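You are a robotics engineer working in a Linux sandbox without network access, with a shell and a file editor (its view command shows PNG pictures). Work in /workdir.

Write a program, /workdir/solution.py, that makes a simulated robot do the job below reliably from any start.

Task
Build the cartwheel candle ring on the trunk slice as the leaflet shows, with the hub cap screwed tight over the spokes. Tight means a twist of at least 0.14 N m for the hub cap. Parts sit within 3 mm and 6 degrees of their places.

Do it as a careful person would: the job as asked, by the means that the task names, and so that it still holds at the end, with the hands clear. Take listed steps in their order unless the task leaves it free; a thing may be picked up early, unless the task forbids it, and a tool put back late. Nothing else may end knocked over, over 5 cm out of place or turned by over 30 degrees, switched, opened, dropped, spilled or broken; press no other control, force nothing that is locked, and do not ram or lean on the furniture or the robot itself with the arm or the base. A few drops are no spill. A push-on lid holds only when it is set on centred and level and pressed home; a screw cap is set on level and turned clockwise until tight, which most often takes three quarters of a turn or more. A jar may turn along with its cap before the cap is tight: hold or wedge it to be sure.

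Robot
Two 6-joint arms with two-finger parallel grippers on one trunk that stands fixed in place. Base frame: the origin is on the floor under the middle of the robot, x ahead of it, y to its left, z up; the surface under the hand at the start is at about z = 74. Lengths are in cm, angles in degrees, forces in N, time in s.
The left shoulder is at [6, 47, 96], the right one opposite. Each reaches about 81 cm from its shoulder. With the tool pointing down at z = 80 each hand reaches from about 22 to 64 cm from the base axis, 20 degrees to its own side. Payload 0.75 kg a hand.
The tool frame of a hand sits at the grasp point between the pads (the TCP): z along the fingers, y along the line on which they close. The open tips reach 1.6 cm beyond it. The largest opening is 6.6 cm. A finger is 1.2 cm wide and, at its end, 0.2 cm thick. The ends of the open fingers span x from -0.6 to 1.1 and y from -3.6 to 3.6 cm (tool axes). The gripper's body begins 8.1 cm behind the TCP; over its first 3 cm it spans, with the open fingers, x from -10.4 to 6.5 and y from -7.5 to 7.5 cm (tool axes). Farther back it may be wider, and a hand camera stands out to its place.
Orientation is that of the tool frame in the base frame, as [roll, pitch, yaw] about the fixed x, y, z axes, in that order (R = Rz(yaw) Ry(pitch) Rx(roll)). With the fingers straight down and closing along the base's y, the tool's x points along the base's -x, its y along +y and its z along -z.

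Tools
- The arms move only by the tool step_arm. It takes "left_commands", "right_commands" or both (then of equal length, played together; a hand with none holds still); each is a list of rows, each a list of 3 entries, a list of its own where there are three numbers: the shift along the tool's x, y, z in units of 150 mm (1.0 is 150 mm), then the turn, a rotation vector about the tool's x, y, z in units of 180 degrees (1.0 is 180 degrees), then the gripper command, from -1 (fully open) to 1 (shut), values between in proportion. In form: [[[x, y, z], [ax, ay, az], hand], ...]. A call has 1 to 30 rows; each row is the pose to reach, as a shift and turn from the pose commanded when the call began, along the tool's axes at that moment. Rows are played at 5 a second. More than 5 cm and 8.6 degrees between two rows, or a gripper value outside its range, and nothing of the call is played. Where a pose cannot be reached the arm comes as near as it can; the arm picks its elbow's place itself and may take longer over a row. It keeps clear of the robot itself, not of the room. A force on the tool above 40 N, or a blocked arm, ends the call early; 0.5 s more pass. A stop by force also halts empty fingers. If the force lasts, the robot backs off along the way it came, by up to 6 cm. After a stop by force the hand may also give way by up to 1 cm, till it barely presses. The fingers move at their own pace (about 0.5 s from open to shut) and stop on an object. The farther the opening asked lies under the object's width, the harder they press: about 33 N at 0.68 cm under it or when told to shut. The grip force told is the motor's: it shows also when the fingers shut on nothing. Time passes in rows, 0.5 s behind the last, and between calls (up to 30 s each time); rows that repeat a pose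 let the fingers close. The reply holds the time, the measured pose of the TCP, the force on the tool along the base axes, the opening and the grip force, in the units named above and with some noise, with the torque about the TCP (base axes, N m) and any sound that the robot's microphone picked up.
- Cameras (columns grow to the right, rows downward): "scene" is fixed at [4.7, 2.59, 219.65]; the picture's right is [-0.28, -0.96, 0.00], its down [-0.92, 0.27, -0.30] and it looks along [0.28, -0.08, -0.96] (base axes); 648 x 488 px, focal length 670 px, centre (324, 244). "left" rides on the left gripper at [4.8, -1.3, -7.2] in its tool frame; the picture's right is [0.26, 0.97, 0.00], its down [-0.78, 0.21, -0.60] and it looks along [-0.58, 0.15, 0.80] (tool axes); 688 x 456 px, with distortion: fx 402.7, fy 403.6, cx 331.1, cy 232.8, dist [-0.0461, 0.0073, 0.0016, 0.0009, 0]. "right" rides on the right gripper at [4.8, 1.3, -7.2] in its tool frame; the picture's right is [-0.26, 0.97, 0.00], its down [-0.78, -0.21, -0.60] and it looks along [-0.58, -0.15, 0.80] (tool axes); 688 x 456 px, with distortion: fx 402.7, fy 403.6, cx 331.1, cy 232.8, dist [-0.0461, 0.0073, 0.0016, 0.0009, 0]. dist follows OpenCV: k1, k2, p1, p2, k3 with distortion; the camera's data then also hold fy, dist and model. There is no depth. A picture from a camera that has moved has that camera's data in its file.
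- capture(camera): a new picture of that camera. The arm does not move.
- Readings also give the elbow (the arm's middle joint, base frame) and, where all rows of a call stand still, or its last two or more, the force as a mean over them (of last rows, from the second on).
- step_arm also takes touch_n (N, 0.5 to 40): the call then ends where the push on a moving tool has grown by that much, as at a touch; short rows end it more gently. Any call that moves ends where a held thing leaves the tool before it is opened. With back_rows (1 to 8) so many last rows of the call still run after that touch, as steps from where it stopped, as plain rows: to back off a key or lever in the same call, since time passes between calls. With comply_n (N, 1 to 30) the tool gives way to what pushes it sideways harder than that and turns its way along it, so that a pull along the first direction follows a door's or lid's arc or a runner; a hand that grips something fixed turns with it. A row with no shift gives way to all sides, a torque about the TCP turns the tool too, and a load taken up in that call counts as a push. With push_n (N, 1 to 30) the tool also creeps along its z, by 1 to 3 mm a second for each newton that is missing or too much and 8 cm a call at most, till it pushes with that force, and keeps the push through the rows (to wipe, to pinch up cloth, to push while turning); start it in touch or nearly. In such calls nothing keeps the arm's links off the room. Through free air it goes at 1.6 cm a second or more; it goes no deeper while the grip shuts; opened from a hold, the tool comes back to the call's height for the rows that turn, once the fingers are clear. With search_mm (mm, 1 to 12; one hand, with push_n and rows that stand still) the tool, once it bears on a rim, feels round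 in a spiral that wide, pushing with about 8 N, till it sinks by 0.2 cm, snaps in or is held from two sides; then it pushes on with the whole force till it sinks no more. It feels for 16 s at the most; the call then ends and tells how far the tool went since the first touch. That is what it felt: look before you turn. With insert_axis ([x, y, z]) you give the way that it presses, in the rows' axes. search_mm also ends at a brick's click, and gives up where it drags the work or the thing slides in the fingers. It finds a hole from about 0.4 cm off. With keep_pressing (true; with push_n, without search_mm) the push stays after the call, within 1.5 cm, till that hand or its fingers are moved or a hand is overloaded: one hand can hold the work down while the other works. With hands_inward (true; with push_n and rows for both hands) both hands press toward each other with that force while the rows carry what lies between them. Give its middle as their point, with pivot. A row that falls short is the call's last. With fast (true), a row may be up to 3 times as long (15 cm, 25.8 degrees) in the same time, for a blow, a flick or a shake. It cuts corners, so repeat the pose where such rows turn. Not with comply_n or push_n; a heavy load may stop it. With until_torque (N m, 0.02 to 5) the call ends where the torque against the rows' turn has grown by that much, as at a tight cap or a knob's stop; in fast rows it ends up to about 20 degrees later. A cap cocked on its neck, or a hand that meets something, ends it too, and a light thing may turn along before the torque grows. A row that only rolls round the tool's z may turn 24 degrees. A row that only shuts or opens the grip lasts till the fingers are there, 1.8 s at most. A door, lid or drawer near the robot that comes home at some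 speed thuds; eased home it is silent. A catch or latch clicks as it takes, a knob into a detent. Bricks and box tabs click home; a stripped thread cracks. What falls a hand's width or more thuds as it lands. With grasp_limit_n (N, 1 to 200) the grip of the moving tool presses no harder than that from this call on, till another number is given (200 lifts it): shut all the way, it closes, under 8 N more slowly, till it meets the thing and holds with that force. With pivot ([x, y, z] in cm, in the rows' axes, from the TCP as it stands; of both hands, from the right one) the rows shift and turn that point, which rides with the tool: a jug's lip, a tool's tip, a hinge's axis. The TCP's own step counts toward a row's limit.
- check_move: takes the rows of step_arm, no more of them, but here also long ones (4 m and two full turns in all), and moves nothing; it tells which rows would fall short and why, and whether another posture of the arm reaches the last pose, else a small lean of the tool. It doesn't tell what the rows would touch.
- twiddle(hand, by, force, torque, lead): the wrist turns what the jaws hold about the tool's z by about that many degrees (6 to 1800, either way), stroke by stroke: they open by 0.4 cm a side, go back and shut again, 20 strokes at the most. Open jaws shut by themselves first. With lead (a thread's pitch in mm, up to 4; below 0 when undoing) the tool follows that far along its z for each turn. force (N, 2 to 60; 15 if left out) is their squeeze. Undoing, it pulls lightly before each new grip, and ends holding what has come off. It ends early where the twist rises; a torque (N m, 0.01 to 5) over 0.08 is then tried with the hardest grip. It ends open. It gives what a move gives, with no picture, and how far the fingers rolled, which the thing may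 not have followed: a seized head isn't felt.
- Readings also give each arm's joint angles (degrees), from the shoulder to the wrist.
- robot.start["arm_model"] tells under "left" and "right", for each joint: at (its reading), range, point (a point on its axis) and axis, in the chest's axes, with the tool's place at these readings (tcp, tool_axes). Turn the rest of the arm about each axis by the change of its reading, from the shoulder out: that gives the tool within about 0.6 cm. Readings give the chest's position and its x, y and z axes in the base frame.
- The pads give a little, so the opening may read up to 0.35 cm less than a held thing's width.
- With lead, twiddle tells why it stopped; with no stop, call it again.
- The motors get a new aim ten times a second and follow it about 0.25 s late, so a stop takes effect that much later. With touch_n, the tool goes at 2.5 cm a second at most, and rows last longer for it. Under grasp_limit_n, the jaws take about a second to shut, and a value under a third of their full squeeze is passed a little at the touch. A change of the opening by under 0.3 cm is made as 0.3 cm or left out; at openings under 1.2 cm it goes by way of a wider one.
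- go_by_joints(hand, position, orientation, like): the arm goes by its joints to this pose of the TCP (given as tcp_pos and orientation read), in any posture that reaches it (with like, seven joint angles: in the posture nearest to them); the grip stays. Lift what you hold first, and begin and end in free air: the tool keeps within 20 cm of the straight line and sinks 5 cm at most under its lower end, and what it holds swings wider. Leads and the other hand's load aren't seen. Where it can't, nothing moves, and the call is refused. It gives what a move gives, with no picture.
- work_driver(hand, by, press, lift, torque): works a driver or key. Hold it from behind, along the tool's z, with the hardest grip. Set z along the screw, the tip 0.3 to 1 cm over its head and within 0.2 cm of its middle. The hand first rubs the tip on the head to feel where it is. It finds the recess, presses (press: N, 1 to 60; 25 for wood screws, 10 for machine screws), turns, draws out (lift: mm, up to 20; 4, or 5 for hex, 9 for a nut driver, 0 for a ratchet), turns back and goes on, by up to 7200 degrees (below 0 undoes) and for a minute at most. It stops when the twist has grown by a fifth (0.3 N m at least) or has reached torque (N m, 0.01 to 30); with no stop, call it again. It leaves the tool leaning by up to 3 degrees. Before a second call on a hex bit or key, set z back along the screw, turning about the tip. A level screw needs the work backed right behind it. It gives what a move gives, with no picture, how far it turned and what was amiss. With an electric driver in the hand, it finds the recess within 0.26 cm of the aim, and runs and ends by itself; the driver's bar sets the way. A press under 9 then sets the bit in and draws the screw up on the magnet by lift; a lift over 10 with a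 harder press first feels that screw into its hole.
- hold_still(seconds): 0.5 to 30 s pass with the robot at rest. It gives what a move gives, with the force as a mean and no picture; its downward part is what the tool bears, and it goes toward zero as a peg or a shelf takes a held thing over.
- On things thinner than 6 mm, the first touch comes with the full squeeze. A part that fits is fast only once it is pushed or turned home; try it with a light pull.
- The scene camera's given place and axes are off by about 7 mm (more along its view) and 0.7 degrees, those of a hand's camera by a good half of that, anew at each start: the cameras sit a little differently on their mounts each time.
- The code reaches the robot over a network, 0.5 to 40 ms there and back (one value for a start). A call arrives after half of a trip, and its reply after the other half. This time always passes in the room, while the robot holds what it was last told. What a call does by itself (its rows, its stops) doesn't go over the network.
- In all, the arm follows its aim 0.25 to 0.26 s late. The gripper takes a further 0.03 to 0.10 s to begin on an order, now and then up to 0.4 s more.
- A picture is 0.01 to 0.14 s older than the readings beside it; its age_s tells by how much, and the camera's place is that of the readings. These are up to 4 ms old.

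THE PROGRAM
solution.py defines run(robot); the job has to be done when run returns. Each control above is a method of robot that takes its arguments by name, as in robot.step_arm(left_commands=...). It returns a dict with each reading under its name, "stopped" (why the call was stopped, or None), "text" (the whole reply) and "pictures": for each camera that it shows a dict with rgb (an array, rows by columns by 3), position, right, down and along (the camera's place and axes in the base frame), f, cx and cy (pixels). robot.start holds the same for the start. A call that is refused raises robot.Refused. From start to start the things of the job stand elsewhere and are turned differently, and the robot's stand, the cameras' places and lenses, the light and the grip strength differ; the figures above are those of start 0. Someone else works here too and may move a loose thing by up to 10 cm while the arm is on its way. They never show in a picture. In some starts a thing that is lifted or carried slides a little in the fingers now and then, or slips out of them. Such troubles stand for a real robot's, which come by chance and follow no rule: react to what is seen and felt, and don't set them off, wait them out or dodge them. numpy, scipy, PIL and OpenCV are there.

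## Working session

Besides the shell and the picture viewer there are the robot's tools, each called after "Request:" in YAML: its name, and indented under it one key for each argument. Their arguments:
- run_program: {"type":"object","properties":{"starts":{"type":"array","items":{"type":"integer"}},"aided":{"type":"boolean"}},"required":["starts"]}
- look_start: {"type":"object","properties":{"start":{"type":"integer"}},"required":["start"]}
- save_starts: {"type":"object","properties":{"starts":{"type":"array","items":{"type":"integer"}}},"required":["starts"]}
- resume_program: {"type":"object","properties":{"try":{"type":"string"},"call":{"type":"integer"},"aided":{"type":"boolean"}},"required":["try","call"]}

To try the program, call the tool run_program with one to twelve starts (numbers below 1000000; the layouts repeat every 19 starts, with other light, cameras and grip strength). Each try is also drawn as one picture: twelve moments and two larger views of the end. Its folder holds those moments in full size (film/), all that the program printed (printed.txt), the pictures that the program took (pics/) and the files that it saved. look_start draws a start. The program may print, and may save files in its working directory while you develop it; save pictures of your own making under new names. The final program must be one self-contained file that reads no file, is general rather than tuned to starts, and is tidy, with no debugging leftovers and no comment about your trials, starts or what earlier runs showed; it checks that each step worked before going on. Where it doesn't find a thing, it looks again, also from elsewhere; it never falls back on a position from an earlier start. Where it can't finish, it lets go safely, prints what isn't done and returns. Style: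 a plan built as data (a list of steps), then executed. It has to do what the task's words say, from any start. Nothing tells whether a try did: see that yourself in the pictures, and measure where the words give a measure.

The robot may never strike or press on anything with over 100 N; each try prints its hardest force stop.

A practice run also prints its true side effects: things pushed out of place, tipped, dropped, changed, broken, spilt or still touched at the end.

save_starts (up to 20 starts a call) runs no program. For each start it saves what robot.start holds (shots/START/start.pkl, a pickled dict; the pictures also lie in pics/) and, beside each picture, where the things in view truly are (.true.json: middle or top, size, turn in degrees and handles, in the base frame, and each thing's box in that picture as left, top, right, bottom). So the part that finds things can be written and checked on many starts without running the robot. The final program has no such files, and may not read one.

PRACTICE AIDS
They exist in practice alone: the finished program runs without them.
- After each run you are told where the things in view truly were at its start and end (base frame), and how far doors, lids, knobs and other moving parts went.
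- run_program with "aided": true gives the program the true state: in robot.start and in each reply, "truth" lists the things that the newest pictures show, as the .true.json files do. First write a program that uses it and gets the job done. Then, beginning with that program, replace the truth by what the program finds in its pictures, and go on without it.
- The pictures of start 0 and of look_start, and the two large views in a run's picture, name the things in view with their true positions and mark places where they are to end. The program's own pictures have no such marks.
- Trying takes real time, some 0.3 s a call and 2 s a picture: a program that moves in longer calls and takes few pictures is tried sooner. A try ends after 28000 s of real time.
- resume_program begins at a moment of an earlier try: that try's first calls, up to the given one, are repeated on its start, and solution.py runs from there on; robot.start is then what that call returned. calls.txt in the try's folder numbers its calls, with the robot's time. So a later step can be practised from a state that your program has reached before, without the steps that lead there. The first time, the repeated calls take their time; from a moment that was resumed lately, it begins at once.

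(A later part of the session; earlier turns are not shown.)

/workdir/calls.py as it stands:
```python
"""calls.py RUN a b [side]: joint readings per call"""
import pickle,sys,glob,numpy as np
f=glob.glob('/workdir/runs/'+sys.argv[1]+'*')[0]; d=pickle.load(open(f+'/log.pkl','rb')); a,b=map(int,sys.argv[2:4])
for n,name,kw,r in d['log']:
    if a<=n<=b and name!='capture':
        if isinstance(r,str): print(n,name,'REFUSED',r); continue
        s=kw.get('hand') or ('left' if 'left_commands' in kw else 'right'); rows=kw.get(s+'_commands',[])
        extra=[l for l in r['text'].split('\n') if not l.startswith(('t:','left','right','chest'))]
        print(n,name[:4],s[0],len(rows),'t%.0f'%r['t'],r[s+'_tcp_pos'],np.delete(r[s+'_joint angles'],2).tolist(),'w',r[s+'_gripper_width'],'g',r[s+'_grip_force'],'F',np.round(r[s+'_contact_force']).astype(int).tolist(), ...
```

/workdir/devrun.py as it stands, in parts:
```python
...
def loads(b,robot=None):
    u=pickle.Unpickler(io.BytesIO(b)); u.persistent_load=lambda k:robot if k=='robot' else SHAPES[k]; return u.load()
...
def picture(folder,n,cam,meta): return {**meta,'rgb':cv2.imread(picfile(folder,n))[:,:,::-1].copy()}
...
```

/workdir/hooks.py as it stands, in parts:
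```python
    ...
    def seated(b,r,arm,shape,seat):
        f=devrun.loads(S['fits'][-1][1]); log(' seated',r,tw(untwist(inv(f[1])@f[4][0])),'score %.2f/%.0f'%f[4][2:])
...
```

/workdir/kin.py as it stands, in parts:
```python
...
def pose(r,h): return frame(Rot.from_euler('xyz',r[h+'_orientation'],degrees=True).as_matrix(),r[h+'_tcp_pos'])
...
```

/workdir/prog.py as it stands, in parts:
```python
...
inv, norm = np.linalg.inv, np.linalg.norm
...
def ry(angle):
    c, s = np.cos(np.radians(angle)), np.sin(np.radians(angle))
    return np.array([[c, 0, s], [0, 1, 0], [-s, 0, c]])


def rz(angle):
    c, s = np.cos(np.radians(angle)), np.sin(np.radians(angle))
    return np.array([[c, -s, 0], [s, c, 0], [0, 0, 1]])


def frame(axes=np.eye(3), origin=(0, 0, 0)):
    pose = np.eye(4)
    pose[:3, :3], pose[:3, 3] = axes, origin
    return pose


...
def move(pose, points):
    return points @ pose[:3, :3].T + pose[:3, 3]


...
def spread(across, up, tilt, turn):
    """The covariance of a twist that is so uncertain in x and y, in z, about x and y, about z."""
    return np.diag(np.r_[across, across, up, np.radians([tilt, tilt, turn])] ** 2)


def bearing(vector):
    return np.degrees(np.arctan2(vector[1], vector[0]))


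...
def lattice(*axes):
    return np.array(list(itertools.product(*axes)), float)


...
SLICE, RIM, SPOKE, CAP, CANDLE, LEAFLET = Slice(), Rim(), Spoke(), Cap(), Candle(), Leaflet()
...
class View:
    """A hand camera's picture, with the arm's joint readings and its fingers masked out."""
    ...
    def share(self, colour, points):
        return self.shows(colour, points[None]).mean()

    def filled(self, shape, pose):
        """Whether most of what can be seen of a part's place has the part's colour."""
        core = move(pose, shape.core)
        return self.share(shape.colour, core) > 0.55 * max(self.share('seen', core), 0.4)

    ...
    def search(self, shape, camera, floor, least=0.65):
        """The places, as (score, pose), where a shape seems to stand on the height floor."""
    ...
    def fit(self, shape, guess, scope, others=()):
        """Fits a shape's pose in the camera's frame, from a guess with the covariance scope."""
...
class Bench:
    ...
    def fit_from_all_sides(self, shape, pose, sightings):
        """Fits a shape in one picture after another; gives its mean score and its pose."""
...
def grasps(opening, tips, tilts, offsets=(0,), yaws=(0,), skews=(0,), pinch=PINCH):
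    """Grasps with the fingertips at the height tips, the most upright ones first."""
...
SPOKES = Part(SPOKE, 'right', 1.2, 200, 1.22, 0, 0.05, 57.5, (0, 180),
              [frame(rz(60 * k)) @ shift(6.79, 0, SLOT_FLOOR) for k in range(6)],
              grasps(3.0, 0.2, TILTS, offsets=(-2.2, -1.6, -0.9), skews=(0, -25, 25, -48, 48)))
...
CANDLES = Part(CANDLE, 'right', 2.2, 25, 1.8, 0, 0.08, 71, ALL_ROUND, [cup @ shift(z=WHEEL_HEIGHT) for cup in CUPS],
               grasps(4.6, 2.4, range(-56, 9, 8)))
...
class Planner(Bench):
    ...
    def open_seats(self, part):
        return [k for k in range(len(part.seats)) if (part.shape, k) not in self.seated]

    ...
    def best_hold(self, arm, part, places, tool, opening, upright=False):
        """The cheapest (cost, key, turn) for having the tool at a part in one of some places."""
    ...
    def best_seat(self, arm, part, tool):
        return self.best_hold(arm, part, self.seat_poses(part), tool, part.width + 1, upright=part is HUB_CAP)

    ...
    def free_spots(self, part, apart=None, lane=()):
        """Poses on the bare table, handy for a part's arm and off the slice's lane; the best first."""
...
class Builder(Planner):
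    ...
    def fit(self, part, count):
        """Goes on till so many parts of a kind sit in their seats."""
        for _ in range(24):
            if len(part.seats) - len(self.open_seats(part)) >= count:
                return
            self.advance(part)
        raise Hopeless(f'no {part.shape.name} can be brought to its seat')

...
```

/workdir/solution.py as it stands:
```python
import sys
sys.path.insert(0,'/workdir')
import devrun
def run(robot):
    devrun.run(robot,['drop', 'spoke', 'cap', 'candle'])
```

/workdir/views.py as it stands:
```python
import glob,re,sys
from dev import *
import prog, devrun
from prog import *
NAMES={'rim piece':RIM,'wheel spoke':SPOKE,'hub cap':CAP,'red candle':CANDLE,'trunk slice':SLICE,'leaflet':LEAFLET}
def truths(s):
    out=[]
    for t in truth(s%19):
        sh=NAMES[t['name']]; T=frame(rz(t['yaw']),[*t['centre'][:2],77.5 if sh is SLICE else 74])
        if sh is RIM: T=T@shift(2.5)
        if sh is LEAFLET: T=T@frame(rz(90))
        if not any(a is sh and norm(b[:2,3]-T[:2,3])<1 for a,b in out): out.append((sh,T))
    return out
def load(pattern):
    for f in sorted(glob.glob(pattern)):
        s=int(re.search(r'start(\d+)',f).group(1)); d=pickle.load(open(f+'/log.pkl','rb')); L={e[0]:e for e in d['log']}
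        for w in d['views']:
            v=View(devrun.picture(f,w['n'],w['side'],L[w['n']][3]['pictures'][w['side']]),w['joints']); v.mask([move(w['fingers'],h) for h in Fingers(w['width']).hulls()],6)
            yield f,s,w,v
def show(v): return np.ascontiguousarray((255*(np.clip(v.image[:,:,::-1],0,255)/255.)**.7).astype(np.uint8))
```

```bash
cd /workdir && cat devrun.py hooks.py tr.py ov.py build.py ed.py
```

```text
"""Dev harness: records replies, traces, checkpoints. Not part of the final program."""
import pickle, time, traceback, copyreg, io, sys, os, json
import numpy as np, cv2
import prog
np.set_printoptions(suppress=True,precision=2,linewidth=170)
SHAPES={k:v for k,v in vars(prog).items() if isinstance(v,prog.Shape)}
class Rec:
    def __init__(s,robot,n0=0): s._r=robot; s.start=robot.start; s.Refused=robot.Refused; s.log=[]; s.n=n0; s.t=0
    def __getattr__(s,name):
        f=getattr(s._r,name)
        def call(**kw):
            s.n+=1
            try: r=f(**kw)
            except s.Refused as e: s.log.append((s.n,name,kw,str(e))); raise
            s.log.append((s.n,name,kw,strip(r))); s.t=r.get('t',s.t)
            if r.get('stopped'): print('   [%d] STOP'%s.n,r['stopped'])
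            if 'sound' in r.get('text','').lower(): print('   [%d]'%s.n,[l for l in r['text'].split('\n') if 'sound' in l.lower()])
            return r
        return call
def strip(r): return {**r,'pictures':{k:{a:b for a,b in p.items() if a!='rgb'} for k,p in r.get('pictures',{}).items()}}
class P(pickle.Pickler):
    def persistent_id(s,o):
        if isinstance(o,(Rec,Replay)): return 'robot'
        for k,v in SHAPES.items():
            if o is v: return k
def dumps(o):
    b=io.BytesIO(); P(b).dump(o); return b.getvalue()
def loads(b,robot=None):
    u=pickle.Unpickler(io.BytesIO(b)); u.persistent_load=lambda k:robot if k=='robot' else SHAPES[k]; return u.load()
_maps={}
def picfile(folder,n):
    if folder not in _maps:
        import glob
        caps=[e[0] for e in pickle.load(open(folder+'/log.pkl','rb'))['log'] if e[1]=='capture']
        fs=sorted(glob.glob(folder+'/pics/*.png'),key=lambda f:int(os.path.basename(f).split('_')[0])); _maps[folder]=dict(zip(caps[::-1],fs[::-1]))
    return _maps[folder][n]
def picture(folder,n,cam,meta): return {**meta,'rgb':cv2.imread(picfile(folder,n))[:,:,::-1].copy()}
class Replay:
    class Refused(Exception): pass
    def __init__(s,folder,n0=None):
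        d=pickle.load(open(folder+'/log.pkl','rb')); s.folder=folder; s.start=d['start']; s.log=[e for e in d['log'] if n0 is None or e[0]>n0]; s.k=0; s.n=0; s.t=0
    def __getattr__(s,name):
        def call(**kw):
            if s.k>=len(s.log): raise SystemExit('log ends')
            n,nm,k0,r=s.log[s.k]; s.k+=1; s.n=n
            if nm!=name: raise SystemExit('diverged at %d: %s/%s'%(n,nm,name))
            if isinstance(r,str): raise s.Refused(r)
            s.t=r.get('t',s.t)
            return {**r,'pictures':{c:picture(s.folder,n,c,m) for c,m in r['pictures'].items()}}
        return call
def run(robot,args):
    import hooks
    n0=int(args[2]) if args[0]=='resume' else 0
    R=Rec(robot,n0); S=hooks.install(R); t0=time.time(); c0=time.process_time()
    if args[0]=='drop':
        g=np.random.default_rng(int(abs(robot.start['left_torque'][0]*1e4+robot.start['right_contact_force'][1]*977+robot.start['left_contact_force'][0]*131)))
        plan={k:(int(g.integers(1,n+1)),float(g.choice([.15,.3,.3,.55,1.]))) for k,n in (('rim piece',3),('spoke',6),('hub cap',1),('candle',3)) if k.split()[-1] in args[1:]}; print(plan); hooks.inject(R,S,plan)
    S.pop('log_',0)
    try:
        if args[0]=='resume': hooks.resume(R,args[1],n0,args[3:])
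        else: prog.run(R)
    except Exception: traceback.print_exc(file=sys.stdout)
    finally:
        pickle.dump(dict(start=strip(robot.start),log=R.log,**S),open('log.pkl','wb'))
        print('calls %d pics %d simt %.0f real %.0f cpu %.0f'%(R.n,sum(e[1]=='capture' for e in R.log),R.t,time.time()-t0,time.process_time()-c0))
import prog, devrun, pickle, numpy as np
from prog import *
def wrap_method(cls,name,after=None,before=None):
    f=getattr(cls,name)
    def g(self,*a,**k):
        if before: before(self,*a,**k)
        r=f(self,*a,**k)
        if after: after(self,r,*a,**k)
        return r
    setattr(cls,name,g)
def tw(t): return '(%.2f %.2f %.2f|%.1f %.1f %.1f)'%(*t[:3],*np.degrees(t[3:]))
def install(R):
    S=dict(views=[],fits=[],checks={},trace=[],gaps=[])
    def log(*a): S['trace'].append('[%d] '%R.n+' '.join(map(str,a)))
    def stock(b,arm,view,*a,**k): S['views'].append(dict(n=R.n,side=arm.side,joints=view.joints,camera=b.calibration.camera(arm,view.joints),fingers=arm.fingers,width=arm.width,table=b.table,wheel=b.wheel))
    wrap_method(Bench,'take_stock',before=stock)
    def fit(v,r,shape,guess,scope,others=()): S['fits'].append((R.n,devrun.dumps((shape,guess,scope,list(others),tuple(r)))))
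    S['masks']={}
    wrap_method(View,'fit',after=fit,before=lambda v,*a:S['masks'].__setitem__(R.n,cv2.imencode('.png',v.open)[1]))
    wrap_method(Bench,'calibrate',after=lambda b,r,arm:log('cal',arm.side,b.calibration.state[b.calibration.BLOCKS[arm.side]:][:6],'wheel',b.calibration.state[48:]))
    wrap_method(Bench,'find_wheel',before=lambda b,arm:log('find wheel'))
    wrap_method(Bench,'survey',after=lambda b,r,*a,**k:log('survey',''.join(sorted(t.shape.name[0] for t in b.loose)),b.extent.ravel().round(0)))
    wrap_method(Arm,'jump',before=lambda a,q:R.n>2 and log('JUMP',a.side,a.joints,q))
    def pick(b,arm,part,t): g=t.grasp; log('pick',part.shape.name,arm.side,t.thing.pose[:2,3].round(0),'tilt %.0f cost %.1f open %.1f'%(np.degrees(np.arctan2(g.held[2,0],-g.held[2,2])),t.cost,g.opening),'' if np.allclose(g.pose,g.held) else 'skew')
    wrap_method(Builder,'pick',before=pick)
    def ml0(b,arm,view,slips): b._old=arm.load.pose; S['k']=len(S['fits'])
    def ml(b,r,arm,view,slips):
        fs=[devrun.loads(f[1])[4] for f in S['fits'][S['k']:]]; k=[np.allclose(inv(arm.fingers)@x[0],arm.load.pose) for x in fs].index(True); d=untwist(shift(*-PINCH)@arm.load.pose@inv(b._old)@shift(*PINCH))
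        if norm(d[:3])>.04 or norm(d[3:])>.012: log('  load',k+5-len(fs),'w %.2f'%arm.width,tw(d),'score %.2f/%.0f'%fs[k][2:])
    wrap_method(Bench,'measure_load',before=ml0,after=ml)
    def mw0(b,arm,view,*a): b._oldw=inv(b.hand(arm))@b.wheel; S['k']=len(S['fits'])
    def mw(b,r,arm,view,*a):
        if S['k']==len(S['fits']): return log('  wheel by colour',r)
        f=devrun.loads(S['fits'][-1][1])[4]; d=untwist(inv(b._oldw)@inv(b.hand(arm))@b.wheel)
        if b.loose and (not r or norm(d[:3])>.15 or f[2]<.3): log('  wheel',r,tw(d),'score %.2f/%.0f'%f[2:])
    wrap_method(Bench,'measure_wheel',before=mw0,after=mw)
    def gap(b,r,arm,seat):
        if not S['gaps'] or abs(S['gaps'][-1][2].ravel()[:3]-r.ravel()[:3]).max()>1e-6: log('    gap',' | '.join('%.2f %.2f %.2f'%tuple(x) for x in r),'F %.0f'%arm.reply[arm.side+'_contact_force'][2])
        S['gaps'].append((R.n,arm.load.shape.name,r))
    wrap_method(Builder,'misfit',after=gap)
    wrap_method(Builder,'set_down',before=lambda b,arm,*a:log('set down'))
    wrap_method(Builder,'insert',before=lambda b,arm,part,seat:log(' insert at %.0f'%norm((b.wheel@seat)[:2,3]-arm.shoulder[:2])))
    def seated(b,r,arm,shape,seat):
        f=devrun.loads(S['fits'][-1][1]); log(' seated',r,tw(untwist(inv(f[1])@f[4][0])),'score %.2f/%.0f'%f[4][2:])
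    wrap_method(Builder,'is_seated',after=seated)
    wrap_method(Planner,'best_pull',after=lambda b,r,part,*a:log("pull",r[0].side,b.wheel[:2,3],'->',r[1],'blockers',len(b.in_the_way(r[1]))))
    wrap_method(Bench,'check_wheel',after=lambda b,r,*a:log('wheel at',b.calibration.state[48:]))
    def check(b,part): b.__dict__.pop('_old',0); S['checks'][R.n]=devrun.dumps(b); log('checkpoint',part.shape.name,len(b.seated),'t %.0f'%R.t)
    wrap_method(Builder,'advance',before=lambda b,part:not any(a.load for a in b.arms.values()) and check(b,part))
    def finit(e,msg): Exception.__init__(e,msg); log('FAIL',msg[:90])
    Failure.__init__=finit
    wrap_method(Builder,'recover',before=lambda b:(S['checks'].__setitem__(R.n+.5,devrun.dumps(b)),log('recover')))
    wrap_method(Builder,'hunt',before=lambda b,arm,part,place:log('HUNT',part.shape.name,np.array(place)),after=lambda b,r,arm,part,place:log('HUNT missing',b.missing(part)))
    def lf(b,shape,place,sightings): S.setdefault('hunts',{})[R.n]=(devrun.dumps(b),shape.name,place,[(v.n,c,cv2.imencode('.png',v.open)[1]) for v,c in sightings])
    wrap_method(Arm,'snap',after=lambda a,v,*k:setattr(v,'n',R.n))
    wrap_method(Bench,'locate_fallen',before=lf,after=lambda b,r,*a:log('HUNT fallen',None if r is None else '%s lean %.0f'%(r[:3,3],lean_of(r))))
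    def haul0(b,arm,way): b._h=b.hand(arm)
    wrap_method(Builder,'haul',before=haul0,after=lambda b,r,arm,way:log('pull: hauled',(b.hand(arm)-b._h)[:3,3],'of',way,'along pads %.1f tilt %.0f w %.2f g %.0f'%(abs(unit(way)@[-b._h[1,1],b._h[0,1]]),180-lean_of(b._h),arm.width,arm.reply[arm.side+'_grip_force'])))
    def mt0(b,arm,v,t): b._t=t.pose
    wrap_method(Bench,'measure_thing',before=mt0,after=lambda b,r,arm,v,t:log('    thing',tw(untwist(inv(b._t)@t.pose)),'dz %.2f'%(t.pose[2,3]-b.table),'score %.2f'%devrun.loads(S['fits'][-1][1])[4][2]))
    wrap_method(Arm,'roll',after=lambda a,r,end,pace,**o:o and log('  roll',pace,r,'q6 %.0f w %.2f'%(a.joints[5],a.width)))
    def settle(b,r,arm,goal,*a): log('    settled',tw(untwist(inv(goal)@b.hand(arm))))
    wrap_method(Builder,'settle',after=settle)
    S['log_']=log
    return S
def inject(R,S,plan):
    """plan: {shape name: (nth carry, fraction of the way)}; opens the fingers mid-carry."""
    log=S.pop('log_'); count={}; armed=[]; play=Arm.play
    def ins(b,arm,part,seat):
        k=count[part.shape.name]=count.get(part.shape.name,0)+1
        if plan.get(part.shape.name,(0,))[0]==k: armed.append(plan[part.shape.name][1])
    wrap_method(Builder,'insert',before=ins)
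    def p(a,aims,**o):
        if not armed: return play(a,aims,**o)
        fr=armed.pop(); k=max(1,min(int(fr*len(aims)),len(aims)-1)); log('INJECT',a.load.shape.name,fr,a.forward(aims[k])[:3,3])
        start,rows=inv(a.forward(a.aim)),[]
        if k>26: play(a,aims[:k-20]); aims=aims[k-20:]; k=20; start=inv(a.forward(a.aim))
        aims=(aims+[aims[-1]]*3)[:k+3]
        for i,aim in enumerate(aims):
            st=untwist(start@a.forward(aim)); rows.append([(st[:3]/15).tolist(),(st[3:]/np.pi).tolist(),1 if i<k else 1-2*(a.width+1)/OPEN])
        a.call(R.step_arm,**{a.side+'_commands':rows}); a.aim=aims[-1]; a.width=0; a.stop='injected drop'; return False
    Arm.play=p
import sys
def resume(R,folder,n,args):
    b=devrun.loads(pickle.load(open('/workdir/runs/'+folder+'/log.pkl','rb'))['checks'][n],R)
    for a in b.arms.values(): a.__dict__.setdefault('load',None); a.__dict__.setdefault('friction',np.array([[-0.12, -0.15, -0.05, -0.15, -0.3, -0.25], [0.1, 0.8, 0.8, 0.15, 0.3, 0.15]]))
    b.__dict__.setdefault('handled',None); [t.__dict__.setdefault('fallen',False) for t in b.things()]
    plan=PLAN[2+len(b.seated)+(len(b.seated)>9):]
    execute(b,plan[:int(args[0])] if args else plan)
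import pickle,sys,glob,re
for f in sorted(glob.glob('/workdir/runs/'+sys.argv[1]+'*')):
    d=pickle.load(open(f+'/log.pkl','rb')); a,b=(map(int,sys.argv[3:5]) if len(sys.argv)>4 else (0,1e9)); print('==',f.split('/')[-1])
    for l in d['trace']:
        if a<=int(l[1:l.index(']')])<=b and re.search(sys.argv[2] if len(sys.argv)>2 else '',l): print(l)
"""ov.py RUN n1 n2 ...: overlays of the fits made on the pictures of those calls"""
from views import *
f=glob.glob('runs/'+sys.argv[1]+'*')[0]; d=pickle.load(open(f+'/log.pkl','rb')); L={e[0]:e for e in d['log']}; ims=[]
for n in map(int,sys.argv[2:]):
    side=L[n][2]['camera']; v=View(devrun.picture(f,n,side,L[n][3]['pictures'][side]),None); v.open=cv2.imdecode(d['masks'][n],0) if n in d.get('masks',{}) else v.open; im=show(v); best={}
    for k,b in d['fits']:
        if k==n:
            sh,g,sc,ot,r=devrun.loads(b); key=(type(sh).__name__,tuple(g[:3,3].round(0)))
            if key not in best or r[3]>best[key][3][3]: best[key]=(sh,g,ot,r)
    y=16
    for sh,g,ot,r in best.values():
        col=(255,0,255) if r[2]>.3 else (0,255,255); m=v.open
        if len(best)>1 and not isinstance(sh,Wheel): v.open=np.ones_like(m); col=(255,255,0)
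        for p in v.project(move(r[0],v.visible_edges(sh,r[0],ot)[:,:3])): cv2.circle(im,tuple(map(int,p.round())),1,col,-1)
        cv2.putText(im,'%d %s %.2f/%.0f'%(n,type(sh).__name__,r[2],r[3]),(4,y),0,.5,(255,255,255),1); y+=16; v.open=m
    ims.append(im)
cv2.imwrite('tmp/a.png',tile(ims,min(len(ims),2 if len(ims)<5 else 3),1 if len(ims)<5 else .8))
import glob,sys
code=''.join(open(f).read() for f in sorted(glob.glob('/workdir/src/[a-z]_*.py'))).rstrip()+'\n'
open('/workdir/prog.py','w').write(code)
if len(sys.argv)>1 and sys.argv[1]=='final': open('/workdir/solution.py','w').write(code)
elif len(sys.argv)>1:
    open('/workdir/solution.py','w').write("import sys\nsys.path.insert(0,'/workdir')\nimport devrun\ndef run(robot):\n    devrun.run(robot,%r)\n"%(sys.argv[1:],))
def sub(p,a,b):
    p='/workdir/src/'+p+'.py' if '.' not in p else p
    s=open(p).read(); assert s.count(a)==1,(p,s.count(a),a[:60]); open(p,'w').write(s.replace(a,b))
def between(p,a,b,new):
    p='/workdir/src/'+p+'.py' if '.' not in p else p
    s=open(p).read(); assert s.count(a)==1,(p,s.count(a),a[:60]); i=s.index(a); j=s.index(b,i+1) if b else len(s); open(p,'w').write(s[:i]+new+s[j:])
```

```bash
cd /workdir && ls runs/029_start62 runs/029_start62/film; python3 tr.py 029_start62 | tail -40 | cut -c1-200
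```

```text
runs/029_start62:
calls.txt
film
film.png
log.pkl
pics
printed.txt
solution.py

runs/029_start62/film:
00_0s.png
01_39s.png
02_75s.png
03_116s.png
04_171s.png
05_242s.png
06_369s.png
07_514s.png
08_675s.png
09_792s.png
10_928s.png
11_1061s.png
[638]     gap 0.05 0.03 0.08 F 9
[643]  seated True (0.02 -0.01 0.03|0.1 -0.1 -0.0) score 0.41/28
[643] checkpoint candle 12 t 1013
[643] FAIL the slice cannot be brought within reach for a candle
[643] recover
[646] wheel at [40.55 -3.17 77.48 28.93]
[646] checkpoint candle 12 t 1018
[646] FAIL the slice cannot be brought within reach for a candle
[646] recover
[649] wheel at [40.55 -3.17 77.48 28.93]
[649] checkpoint candle 12 t 1022
[649] FAIL the slice cannot be brought within reach for a candle
[649] recover
[652] wheel at [40.55 -3.17 77.48 28.93]
[652] checkpoint candle 12 t 1027
[652] FAIL the slice cannot be brought within reach for a candle
[652] recover
[655] wheel at [40.55 -3.17 77.48 28.93]
[655] checkpoint candle 12 t 1032
[655] FAIL the slice cannot be brought within reach for a candle
[655] recover
[658] wheel at [40.55 -3.17 77.48 28.93]
[658] checkpoint candle 12 t 1036
[658] FAIL the slice cannot be brought within reach for a candle
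[658] recover
[661] wheel at [40.55 -3.17 77.48 28.93]
[661] checkpoint candle 12 t 1041
[661] FAIL the slice cannot be brought within reach for a candle
[661] recover
[664] wheel at [40.55 -3.17 77.48 28.93]
[664] checkpoint candle 12 t 1045
[664] FAIL the slice cannot be brought within reach for a candle
[664] recover
[667] wheel at [40.55 -3.17 77.48 28.93]
[667] checkpoint candle 12 t 1050
[667] FAIL the slice cannot be brought within reach for a candle
[667] recover
[670] wheel at [40.54 -3.17 77.48 28.93]
[670] checkpoint candle 12 t 1055
[670] FAIL the slice cannot be brought within reach for a candle
```

```bash
cd /workdir && python3 build.py && cat > lying.py <<'E'
import pickle,devrun,numpy as np,time
from prog import *
d=pickle.load(open('runs/029_start62/log.pkl','rb')); b=devrun.loads(d['checks'][643],None)
t=b.loose[0]; print(t.pose.round(2), b.table, b.open_seats(CANDLES))
G=grasps(4.6,2.4,range(-80,81,8)); G=[g for g in G if g.opening>4.5]
tilt=lambda g:np.degrees(np.arctan2(g.held[2,0],-g.held[2,2]))
G.sort(key=tilt)
arm=b.arms['right']
print('tilts   ',' '.join('%3.0f'%tilt(g) for g in G))
print('seat    ',' '.join('%3d'%bool(b.best_seat(arm,CANDLES,g.held)) for g in G))
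b.loose=[]
sp=b.free_spots(CANDLES); print(len(sp))
print('stand   ',' '.join('%3d'%bool(b.best_hold(arm,CANDLES,dict(enumerate(sp[:8])),g.held,3.2)) for g in G))
print('stand*  ',' '.join('%3d'%sum(bool(b.best_hold(arm,CANDLES,{0:s},g.held,3.2)) for s in sp[::3]) for g in G))
for r in (38,46,55,62):
  for a in range(0,360,45):
    p=arm.shoulder[:2]+r*rz(5)[:2,0]; pose=frame(rz(5+a)@ry(90),(*p,b.table+1.1))
    print('r%d a%3d'%(r,a),' '.join('%3s'%('1' if b.best_hold(arm,CANDLES,{0:pose},g.pose,g.opening) else '.') for g in G))
E
python3 lying.py
```

```text
[[  0.01  -0.73   0.68  53.62]
 [  0.01   0.68   0.73 -18.04]
 [ -1.     0.     0.01  75.19]
 [  0.     0.     0.     1.  ]] 73.97757517526281 [2]
tilts    -80 -72 -64 -56 -48 -40 -32 -24 -16  -8   0   8  16  24  32  40  48  56  64  72  80
seat       0   0   1   1   1   1   1   1   1   0   0   0   1   1   1   1   1   1   1   0   0
89
stand      0   0   0   1   1   1   1   1   1   1   1   1   1   1   1   1   1   0   0   0   0
stand*     0   0   0  30  30  30  30  30  30  29  29  30  30  30  30  30  30   0   0   0   0
r38 a  0   1   1   1   1   1   .   .   .   .   .   .   .   .   .   .   .   .   .   .   1   1
r38 a 45   1   1   1   1   1   .   .   .   .   .   .   .   .   .   .   1   1   1   1   1   1
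r38 a 90   1   1   1   1   1   .   .   .   .   .   .   .   .   .   .   1   1   1   1   1   1
r38 a135   1   1   1   .   .   .   .   .   .   .   .   .   .   .   .   .   .   .   1   1   1
r38 a180   1   1   .   .   .   .   .   .   .   .   .   .   .   .   .   .   .   .   .   1   1
r38 a225   1   1   1   .   .   .   .   .   .   .   .   .   .   .   .   .   .   .   1   1   1
r38 a270   1   1   1   1   .   .   .   .   .   .   .   .   .   .   .   .   .   1   1   1   1
r38 a315   1   1   1   1   1   .   .   .   .   .   .   .   .   .   .   1   1   1   1   1   1
r46 a  0   1   1   1   .   .   .   .   .   .   .   .   .   .   .   .   .   .   .   .   1   1
r46 a 45   1   1   1   1   .   .   .   .   .   .   .   .   .   .   .   .   .   1   1   1   1
r46 a 90   1   1   1   1   1   .   .   .   .   .   .   .   .   .   .   1   1   1   1   1   1
r46 a135   1   1   1   1   .   .   .   .   .   .   .   .   .   .   .   .   .   1   1   1   1
r46 a180   1   1   .   .   .   .   .   .   .   .   .   .   .   .   .   .   .   .   .   1   1
r46 a225   1   1   1   1   .   .   .   .   .   .   .   .   .   .   .   .   .   1   1   1   1
r46 a270   1   1   1   1   .   .   .   .   .   .   .   .   .   .   .   .   .   1   1   1   1
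r46 a315   1   1   1   1   .   .   .   .   .   .   .   .   .   .   .   .   .   1   1   1   1
r55 a  0   .   .   .   .   .   .   .   .   .   .   .   .   .   .   .   .   .   .   .   .   .
r55 a 45   1   .   .   .   .   .   .   .   .   .   .   .   .   .   .   .   .   .   .   1   1
r55 a 90   1   1   1   1   1   .   .   .   .   .   .   .   .   .   .   .   1   1   1   1   1
r55 a135   1   1   1   1   1   .   .   .   .   .   .   .   .   .   .   .   1   1   1   1   1
r55 a180   1   1   .   .   .   .   .   .   .   .   .   .   .   .   .   .   .   .   .   1   1
r55 a225   1   1   1   1   1   .   .   .   .   .   .   .   .   .   .   .   1   1   1   1   1
r55 a270   1   1   1   1   .   .   .   .   .   .   .   .   .   .   .   .   1   1   1   1   1
r55 a315   1   .   .   .   .   .   .   .   .   .   .   .   .   .   .   .   .   .   .   1   1
r62 a  0   .   .   .   .   .   .   .   .   .   .   .   .   .   .   .   .   .   .   .   .   .
r62 a 45   .   .   .   .   .   .   .   .   .   .   .   .   .   .   .   .   .   .   .   .   .
r62 a 90   1   1   .   .   .   .   .   .   .   .   .   .   .   .   .   .   .   .   .   1   1
r62 a135   1   1   1   1   1   .   .   .   .   .   .   .   .   .   .   1   1   1   1   1   1
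r62 a180   1   1   .   .   .   .   .   .   .   .   .   .   .   .   .   .   .   .   1   1   1
r62 a225   1   1   1   1   1   .   .   .   .   .   .   .   .   .   .   1   1   1   1   1   1
r62 a270   1   1   .   .   .   .   .   .   .   .   .   .   .   .   .   .   .   .   .   1   1
r62 a315   .   .   .   .   .   .   .   .   .   .   .   .   .   .   .   .   .   .   .   .   .
```

```bash
cd /workdir && python3 tr.py 029_start66 'INJECT|HUNT|FAIL|pick|pull|survey|set down' | cut -c1-150 | awk '!s[substr($0,index($0,"]"))]++' | tail -30; python3 tr.py 029_start68 'INJECT|HUNT|FAIL|pick|survey|set down' | cut -c1-150 | tail -42 | head -16; python3 - <<'E'
import cv2,numpy as np,glob
ims=[cv2.imread(sorted(glob.glob('runs/029_start%d/film/*.png'%s))[-1]) for s in (66,68,72,78)]
print([i.shape for i in ims])
cv2.imwrite('tmp/a.png',np.vstack([np.hstack(ims[:2]),np.hstack(ims[2:])]))
E
```

```text
[206] FAIL the left arm was stopped: stopped in row 6 (left hand): the held thing left the tool; the 
[206] pull: hauled [-2.42  2.55 -0.16] of [-5.99  5.99] along pads 0.7 tilt 40 w 0.00 g 15
[211] pull left [47.71 -6.59] -> [42.71 -0.59] blockers 0
[217] FAIL the left arm was stopped: stopped in row 7 (left hand): the held thing left the tool; the 
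[217] pull: hauled [-1.05  3.41 -0.14] of [-4.98  5.98] along pads 0.8 tilt 40 w 0.00 g 14
[222] pull left [47.09 -5.86] -> [43.09 -0.86] blockers 0
[229] pull: hauled [-0.98  2.62  0.34] of [-3.99  4.98] along pads 0.8 tilt 32 w 0.00 g 16
[234] pull left [46.53 -5.14] -> [42.53 -1.14] blockers 0
[241] pull: hauled [-2.36  2.52  0.01] of [-3.99  3.99] along pads 0.7 tilt 32 w 0.00 g 15
[246] pull left [45.87 -4.45] -> [42.87 -0.45] blockers 0
[253] pull: hauled [-2.81  2.8  -0.02] of [-3.    3.99] along pads 0.6 tilt 32 w 0.00 g 16
[258] pick rim piece left [46. 32.] tilt -32 cost 5.5 open 4.8 
[282] pull left [45.14 -3.64] -> [43.14 -0.64] blockers 0
[288] pull: hauled [-2.25  3.32  0.03] of [-2.01  2.99] along pads 0.6 tilt 32 w 0.73 g 20
[293] pick rim piece left [68. 23.] tilt -32 cost 4.4 open 4.8 
[324] pull right [42.93 -0.36] -> [41.93 -4.36] blockers 0
[333] pull: hauled [-1.34 -3.73  0.01] of [-1.01 -4.02] along pads 0.2 tilt 8 w 0.76 g 20
[338] pick spoke right [ 61. -32.] tilt 0 cost 1.9 open 3.0 
[348] INJECT spoke 0.55 [ 46.23 -14.79  88.23]
[349] FAIL the right arm was stopped: injected drop
[353] HUNT spoke [ 40.25 -10.96  86.06]
[359] HUNT fallen None
[359] HUNT missing True
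[359] pick spoke right [ 47. -32.] tilt 0 cost 1.9 open 3.0 
[383] pick spoke right [ 54. -47.] tilt -8 cost 2.4 open 3.0 
[407] pick spoke right [ 55. -56.] tilt 0 cost 2.8 open 3.0 
[442] pick spoke right [ 45. -63.] tilt 0 cost 3.5 open 3.0 
[471] pick spoke right [ 68. -37.] tilt -8 cost 5.3 open 3.0 
[535] pull right [41.59 -4.  ] -> [41.59 -6.  ] blockers 1
[535] FAIL the slice cannot be brought within reach for a spoke
[598] HUNT fallen None
[598] HUNT missing True
[598] HUNT hub cap [ 30 -54]
[604] HUNT fallen None
[604] HUNT missing True
[604] HUNT hub cap [ 46 -56]
[610] HUNT fallen None
[610] HUNT missing True
[610] HUNT hub cap [ 44 -38]
[616] HUNT fallen None
[616] HUNT missing True
[616] HUNT hub cap [ 46 -20]
[622] HUNT fallen None
[622] HUNT missing True
[622] HUNT hub cap [ 64 -18]
[628] HUNT fallen None
[(400, 640, 3), (400, 640, 3), (400, 640, 3), (400, 640, 3)]
```

View /workdir/tmp/a.png

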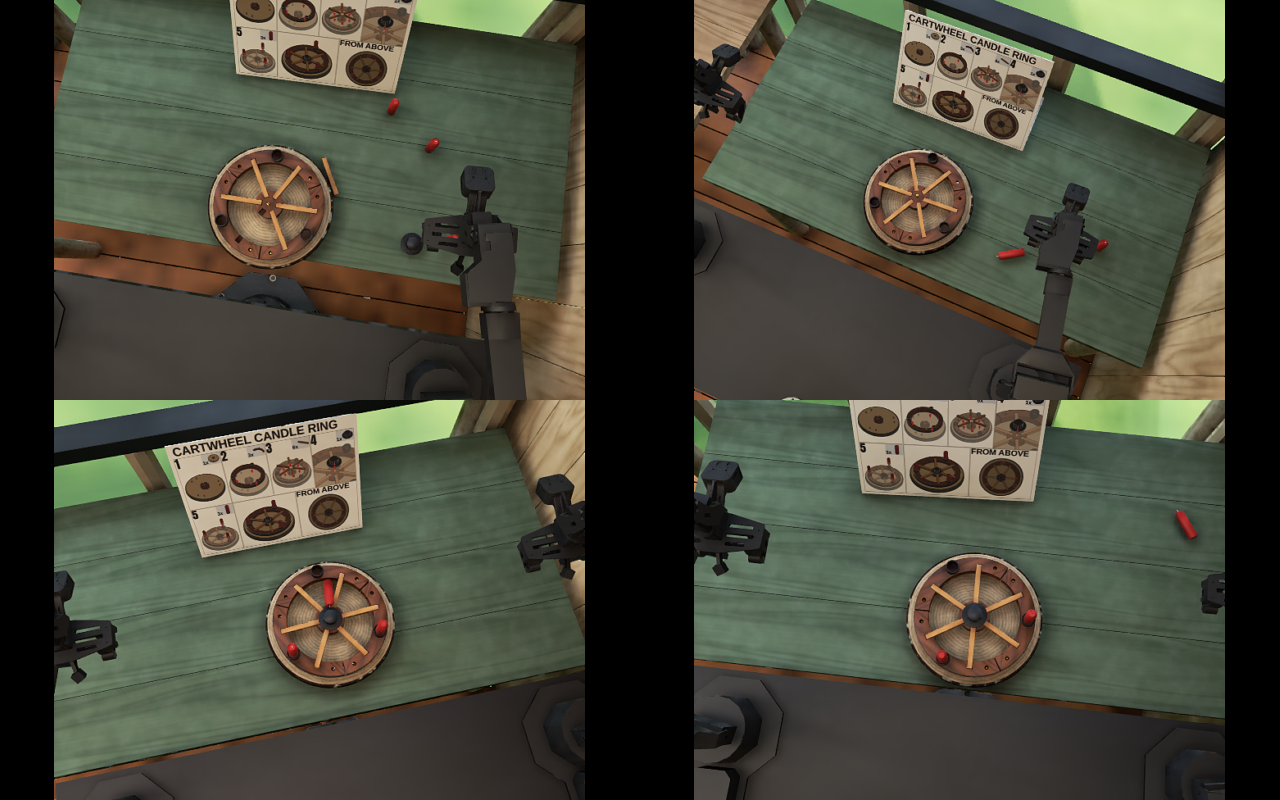

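```bash
cd /workdir && python3 tr.py 029_start72 '' 365 383 | cut -c1-150; python3 calls.py 029_start72 372 382 | cut -c1-100; cat seatstat.py
```

```text
== 029_start72
[365]     settled (0.07 0.02 0.09|0.0 0.0 0.3)
[368]  insert at 56
[368] INJECT spoke 1.0 [33.64  1.93 83.78]
[369] FAIL the right arm was stopped: injected drop
[369] recover
[373] wheel at [41.32 -2.45 77.35 33.02]
[373] HUNT spoke [33.38  1.59 83.03]
[381]  seated True (-0.02 -0.10 0.14|0.7 -1.3 -1.5) score 0.39/38
[381] HUNT missing False
[381] checkpoint spoke 7 t 610
[381] pick spoke right [ 68. -25.] tilt -16 cost 2.6 open 3.0 
372 step r 12 t597 [36.35, -4.91, 92.98] [53.1, 39.5, 55.3, 2.8, 90.1, 1.4] w 6.59 g 0.0 F [8, 11, -
374 step r 7 t599 [25.63, -6.5, 96.59] [63.4, 15.7, 87.3, 1.8, 71.5, 3.0] w 6.59 g 0.1 F [6, 13, 1] 
376 step r 12 t603 [20.83, 7.48, 94.85] [78.1, 48.6, 35.3, -9.4, 95.8, 91.2] w 6.59 g 0.0 F [-5, -23
378 step r 22 t608 [39.36, -7.63, 96.42] [46.8, 32.8, 60.6, 7.5, 85.6, -89.1] w 6.59 g 0.0 F [14, 15
380 step r 5 t610 [36.6, -1.99, 89.95] [56.8, 42.8, 55.0, -2.8, 82.4, -78.1] w 6.59 g 0.2 F [-8, -12
382 step r 18 t615 [60.25, -25.23, 89.65] [21.1, 53.6, 35.3, 2.3, 88.8, 5.9] w 2.99 g 0.2 F [-21, -9
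import pickle,glob,sys,devrun,numpy as np,cv2,re
from prog import *
res={}
for f in sorted(glob.glob('runs/'+sys.argv[1]+'*')):
    d=pickle.load(open(f+'/log.pkl','rb')); L={e[0]:e for e in d['log']}
    for l in d['trace']:
        if ' seated True' not in l: continue
        n=int(l[1:l.index(']')]); fs=[devrun.loads(b) for k,b in d['fits'] if k==n]
        side=L[n][2]['camera']; v=View(devrun.picture(f,n,side,L[n][3]['pictures'][side]),None); v.open=cv2.imdecode(d['masks'][n],0)
        sh,g,sc,ot,r=fs[-1]; wheel=ot[0][1] if ot[0][0] is SLICE else None
        def share(p): c=move(p,sh.core); return v.share(sh.colour,c)/max(v.share('seen',c),.01)
        res.setdefault((sh.name,'full'),[]).append((share(g),r[2],f[-2:],n))
        if wheel is None: continue
        for seat in PARTS[sh].seats:
            p=wheel@seat
            if all(norm((o-p)[:3,3])>1 for k,o in ot+[(0,g)]) and v.share('seen',move(p,sh.core))>.8:
                fit=v.fit(sh,p,sc,ot); gap=untwist(inv(p)@fit.pose)
                res.setdefault((sh.name,'empty'),[]).append((share(p),fit.score*(norm(gap[:3])<.45),f[-2:],n))
for k,v in sorted(res.items()):
    a=np.array([x[:2] for x in v]); print(k,len(v),'colour',np.percentile(a[:,0],[0,5,50,95,100]),'fit',np.percentile(a[:,1],[0,5,50,95,100]), [x[2:] for x in sorted(v)[:3]] if k[1]=='full' else [x[2:] for x in sorted(v)[-3:]])
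```

```bash
cd /workdir && python3 ov.py 029_start72 375 377 379 381
```

```text
(no output)
```

View /workdir/tmp/a.png

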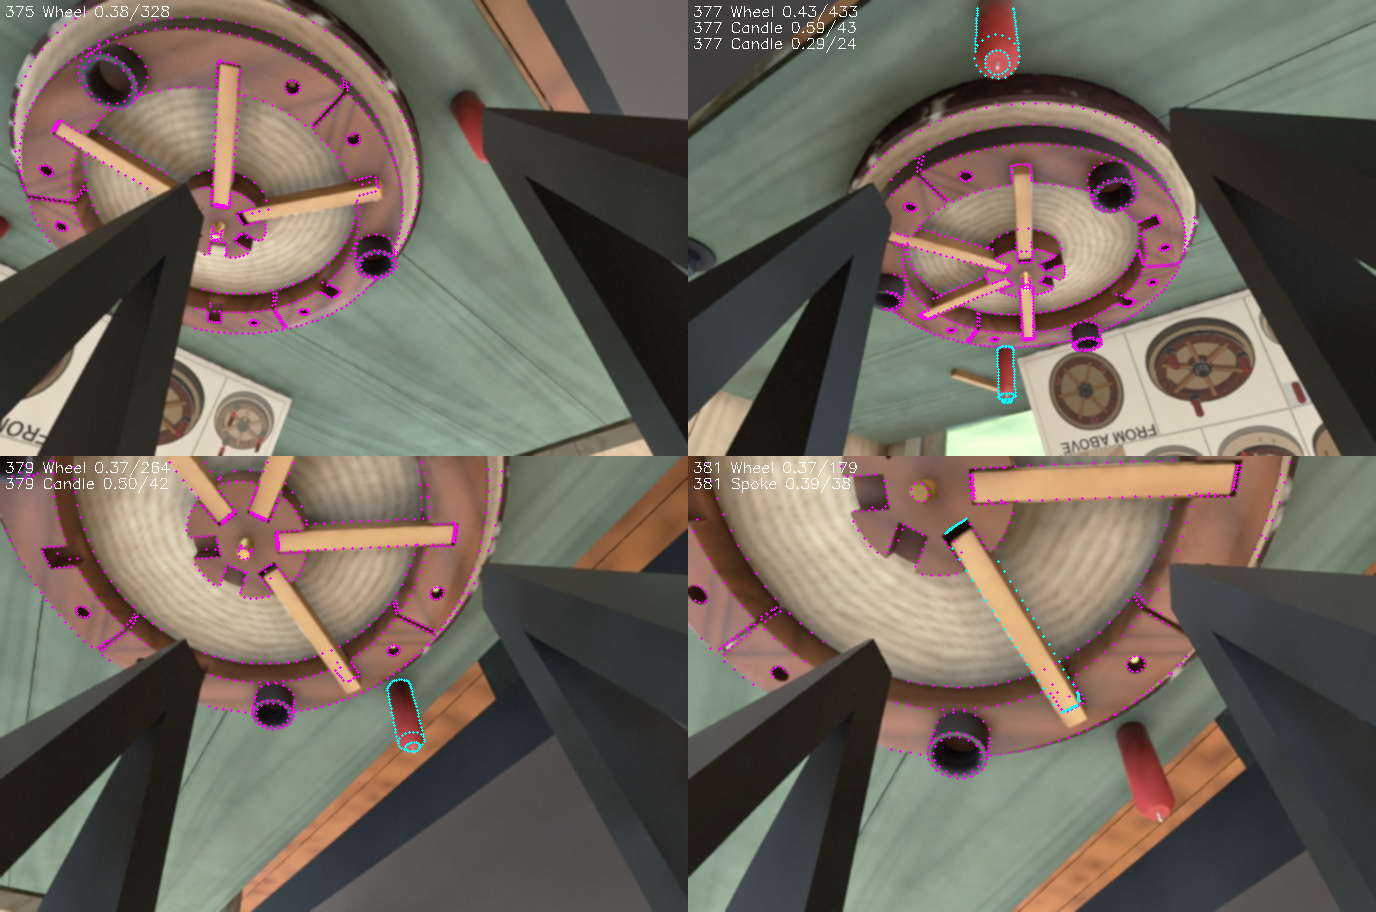

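```bash
cd /workdir && cat > halfseat.py <<'E'
import pickle,glob,devrun,numpy as np,cv2,re
from prog import *
def views(f,d,n0):
    L={e[0]:e for e in d['log']}; out=[]
    for v in d['views']:
        if v['n']>n0 and len(out)<3:
            side=v['side']; V=View(devrun.picture(f,v['n'],side,L[v['n']][3]['pictures'][side]),v['joints']); V.open=cv2.imdecode(d['masks'][v['n']],0); out.append((V,v['camera'],v['wheel']))
    return out
for f in sorted(glob.glob('runs/029*')):
    d=pickle.load(open(f+'/log.pkl','rb'))
    for l in [l for l in d['trace'] if re.search(r'HUNT (spoke|hub cap|candle) ',l)][:3]:
        n=int(l[1:l.index(']')]); k=max(c for c in d['checks'] if c<=n+.6); b=devrun.loads(d['checks'][k],None)
        vs=views(f,d,n); W=vs[-1][2]; b.calibration.state[48:]=*W[:3,3],bearing(W[:,0]); S=[(v,c) for v,c,w in vs]
        res=[]
        for i,seat in enumerate(SPOKES.seats):
            if not any(v.filled(SPOKE,inv(c)@W@seat) for v,c in S): continue
            was=b.seated.pop((SPOKE,i),None)
            sc,p=b.fit_from_all_sides(SPOKE,W@seat,S)
            e=move(inv(W@seat)@p,SPOKE.feet)-SPOKE.feet
            res.append('%s%.2f/%.2f/%.2f'%('' if was else '*',sc,abs(e[:,2]).max(),abs(e[:,:2]).max()))
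            if was: b.seated[SPOKE,i]=was
        print(f[-2:],n,' '.join(res))
E
python3 halfseat.py
```

```text
60 324 0.16/0.53/0.35
60 539 0.16/0.15/0.17 0.19/0.14/0.30 0.16/0.02/0.12
60 561 0.39/0.40/0.09 0.41/0.26/0.24 0.41/0.36/0.39 0.38/0.42/0.15 0.33/1.32/0.19 0.45/0.03/0.11
62 328 0.37/0.06/0.19 0.40/0.24/0.10 0.34/0.22/0.28
62 496 0.14/0.09/0.22 0.16/0.65/0.43 0.18/0.22/0.21 0.22/0.03/0.21 0.51/0.30/0.29 0.61/0.36/0.41
62 612 0.58/0.04/0.27 0.21/0.18/0.27 0.34/0.15/0.28 0.26/0.04/0.07 0.47/0.15/0.18 0.51/0.28/0.18
65 365 0.12/0.03/0.09
65 453 0.27/0.04/0.09 0.37/0.40/0.14 0.32/0.12/0.16 0.32/0.03/0.65 0.29/0.16/0.35 0.25/0.06/0.11
65 613 0.18/0.04/0.04 0.23/0.04/0.06
66 353 
68 298 *0.31/0.35/0.39
68 318 *0.12/0.97/0.50
68 542 0.27/0.20/0.10 0.11/0.13/0.38 0.24/0.10/0.08 0.18/0.25/0.49 0.18/0.05/0.11
69 328 0.34/0.16/0.11 0.19/0.10/0.16 0.45/0.45/0.17 0.45/0.42/0.19
69 423 0.30/0.13/0.31 0.54/0.37/0.06 0.50/0.37/0.11 0.30/0.10/0.10 0.39/0.08/0.14 0.35/0.06/0.31
69 567 0.11/0.02/0.12 0.23/0.17/0.21 0.52/0.77/0.30
72 373 *0.40/1.59/0.36 0.42/0.08/0.12 0.53/0.29/0.26 0.20/0.71/0.40
72 496 0.12/0.11/0.25 0.15/0.67/0.32 0.19/1.16/0.59 0.28/0.07/0.14 0.15/0.34/0.12 0.35/0.35/0.44
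72 623 0.50/0.05/0.36 0.51/0.25/0.14 0.32/1.25/0.51 0.41/0.04/0.13 0.43/0.01/0.15 0.36/0.99/0.49
74 640 0.27/0.03/0.06 0.19/0.08/0.04 0.21/0.08/0.06 0.17/0.09/0.36 0.16/0.46/0.25Traceback (most recent call last):
  File "/workdir/halfseat.py", line 13, in <module>
    vs=views(f,d,n); W=vs[-1][2]; b.calibration.state[48:]=*W[:3,3],bearing(W[:,0]); S=[(v,c) for v,c,w in vs]
  File "/workdir/halfseat.py", line 7, in views
    side=v['side']; V=View(devrun.picture(f,v['n'],side,L[v['n']][3]['pictures'][side]),v['joints']); V.open=cv2.imdecode(d['masks'][v['n']],0); out.append((V,v['camera'],v['wheel']))
                                                                                                                          ~~~~~~~~~~^^^^^^^^
KeyError: 775
```

```bash
cd /workdir && cat > halfseat.py <<'E'
import pickle,glob,sys,devrun,numpy as np,cv2,re
from prog import *
res=[]
for f in sorted(glob.glob('runs/02[89]*')):
    d=pickle.load(open(f+'/log.pkl','rb')); L={e[0]:e for e in d['log']}
    for l in d['trace']:
        if ' seated True' not in l: continue
        n=int(l[1:l.index(']')]); fs=[devrun.loads(b) for k,b in d['fits'] if k==n]
        sh,g,sc,ot,r=fs[-1]
        if sh is not SPOKE: continue
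        side=L[n][2]['camera']; v=View(devrun.picture(f,n,side,L[n][3]['pictures'][side]),None); v.open=cv2.imdecode(d['masks'][n],0)
        e=[v.share('orange',move(g,lattice([s*5.45,s*5.6],[-.3,0,.3],[1.25]))) for s in (1,-1)]
        w=v.fit(sh,g,spread(.3,.4,5,1),ot); ft=move(inv(g)@w.pose,sh.feet)-sh.feet
        res.append((max(e),e,f[5:],n,w.support/r[3],abs(ft[:,2]).max()))
a=np.array([r[0] for r in res]); print(len(a),np.percentile(a,[50,75,90,95,100]))
for r in sorted(res)[-8:]: print(np.round(r[1],2),r[2],r[3],'%.2f %.2f'%r[4:])
print('wide'); 
for r in sorted(res,key=lambda r:r[4])[-6:]: print(np.round(r[1],2),r[2],r[3],'%.2f %.2f'%r[4:])
E
python3 halfseat.py
```

```text
131 [0. 0. 0. 0. 1.]
[0. 0.] 029_start78 227 1.12 0.21
[0. 0.] 029_start78 264 1.08 0.25
[0. 0.] 029_start78 289 0.92 0.05
[0. 0.] 029_start78 319 0.71 0.19
[0. 0.] 029_start78 347 1.08 0.17
[0.   0.06] 028_start56 310 0.43 0.29
[0.   0.14] 029_start66 442 0.84 0.28
[1. 0.] 029_start72 381 0.89 0.56
wide
[0. 0.] 028_start49 327 1.49 0.33
[0. 0.] 028_start39 209 1.59 0.32
[0. 0.] 028_start51 352 1.59 0.51
[0. 0.] 028_start63 249 1.70 0.34
[0. 0.] 029_start78 167 2.11 0.30
[0. 0.] 028_start52 471 2.28 0.25
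```

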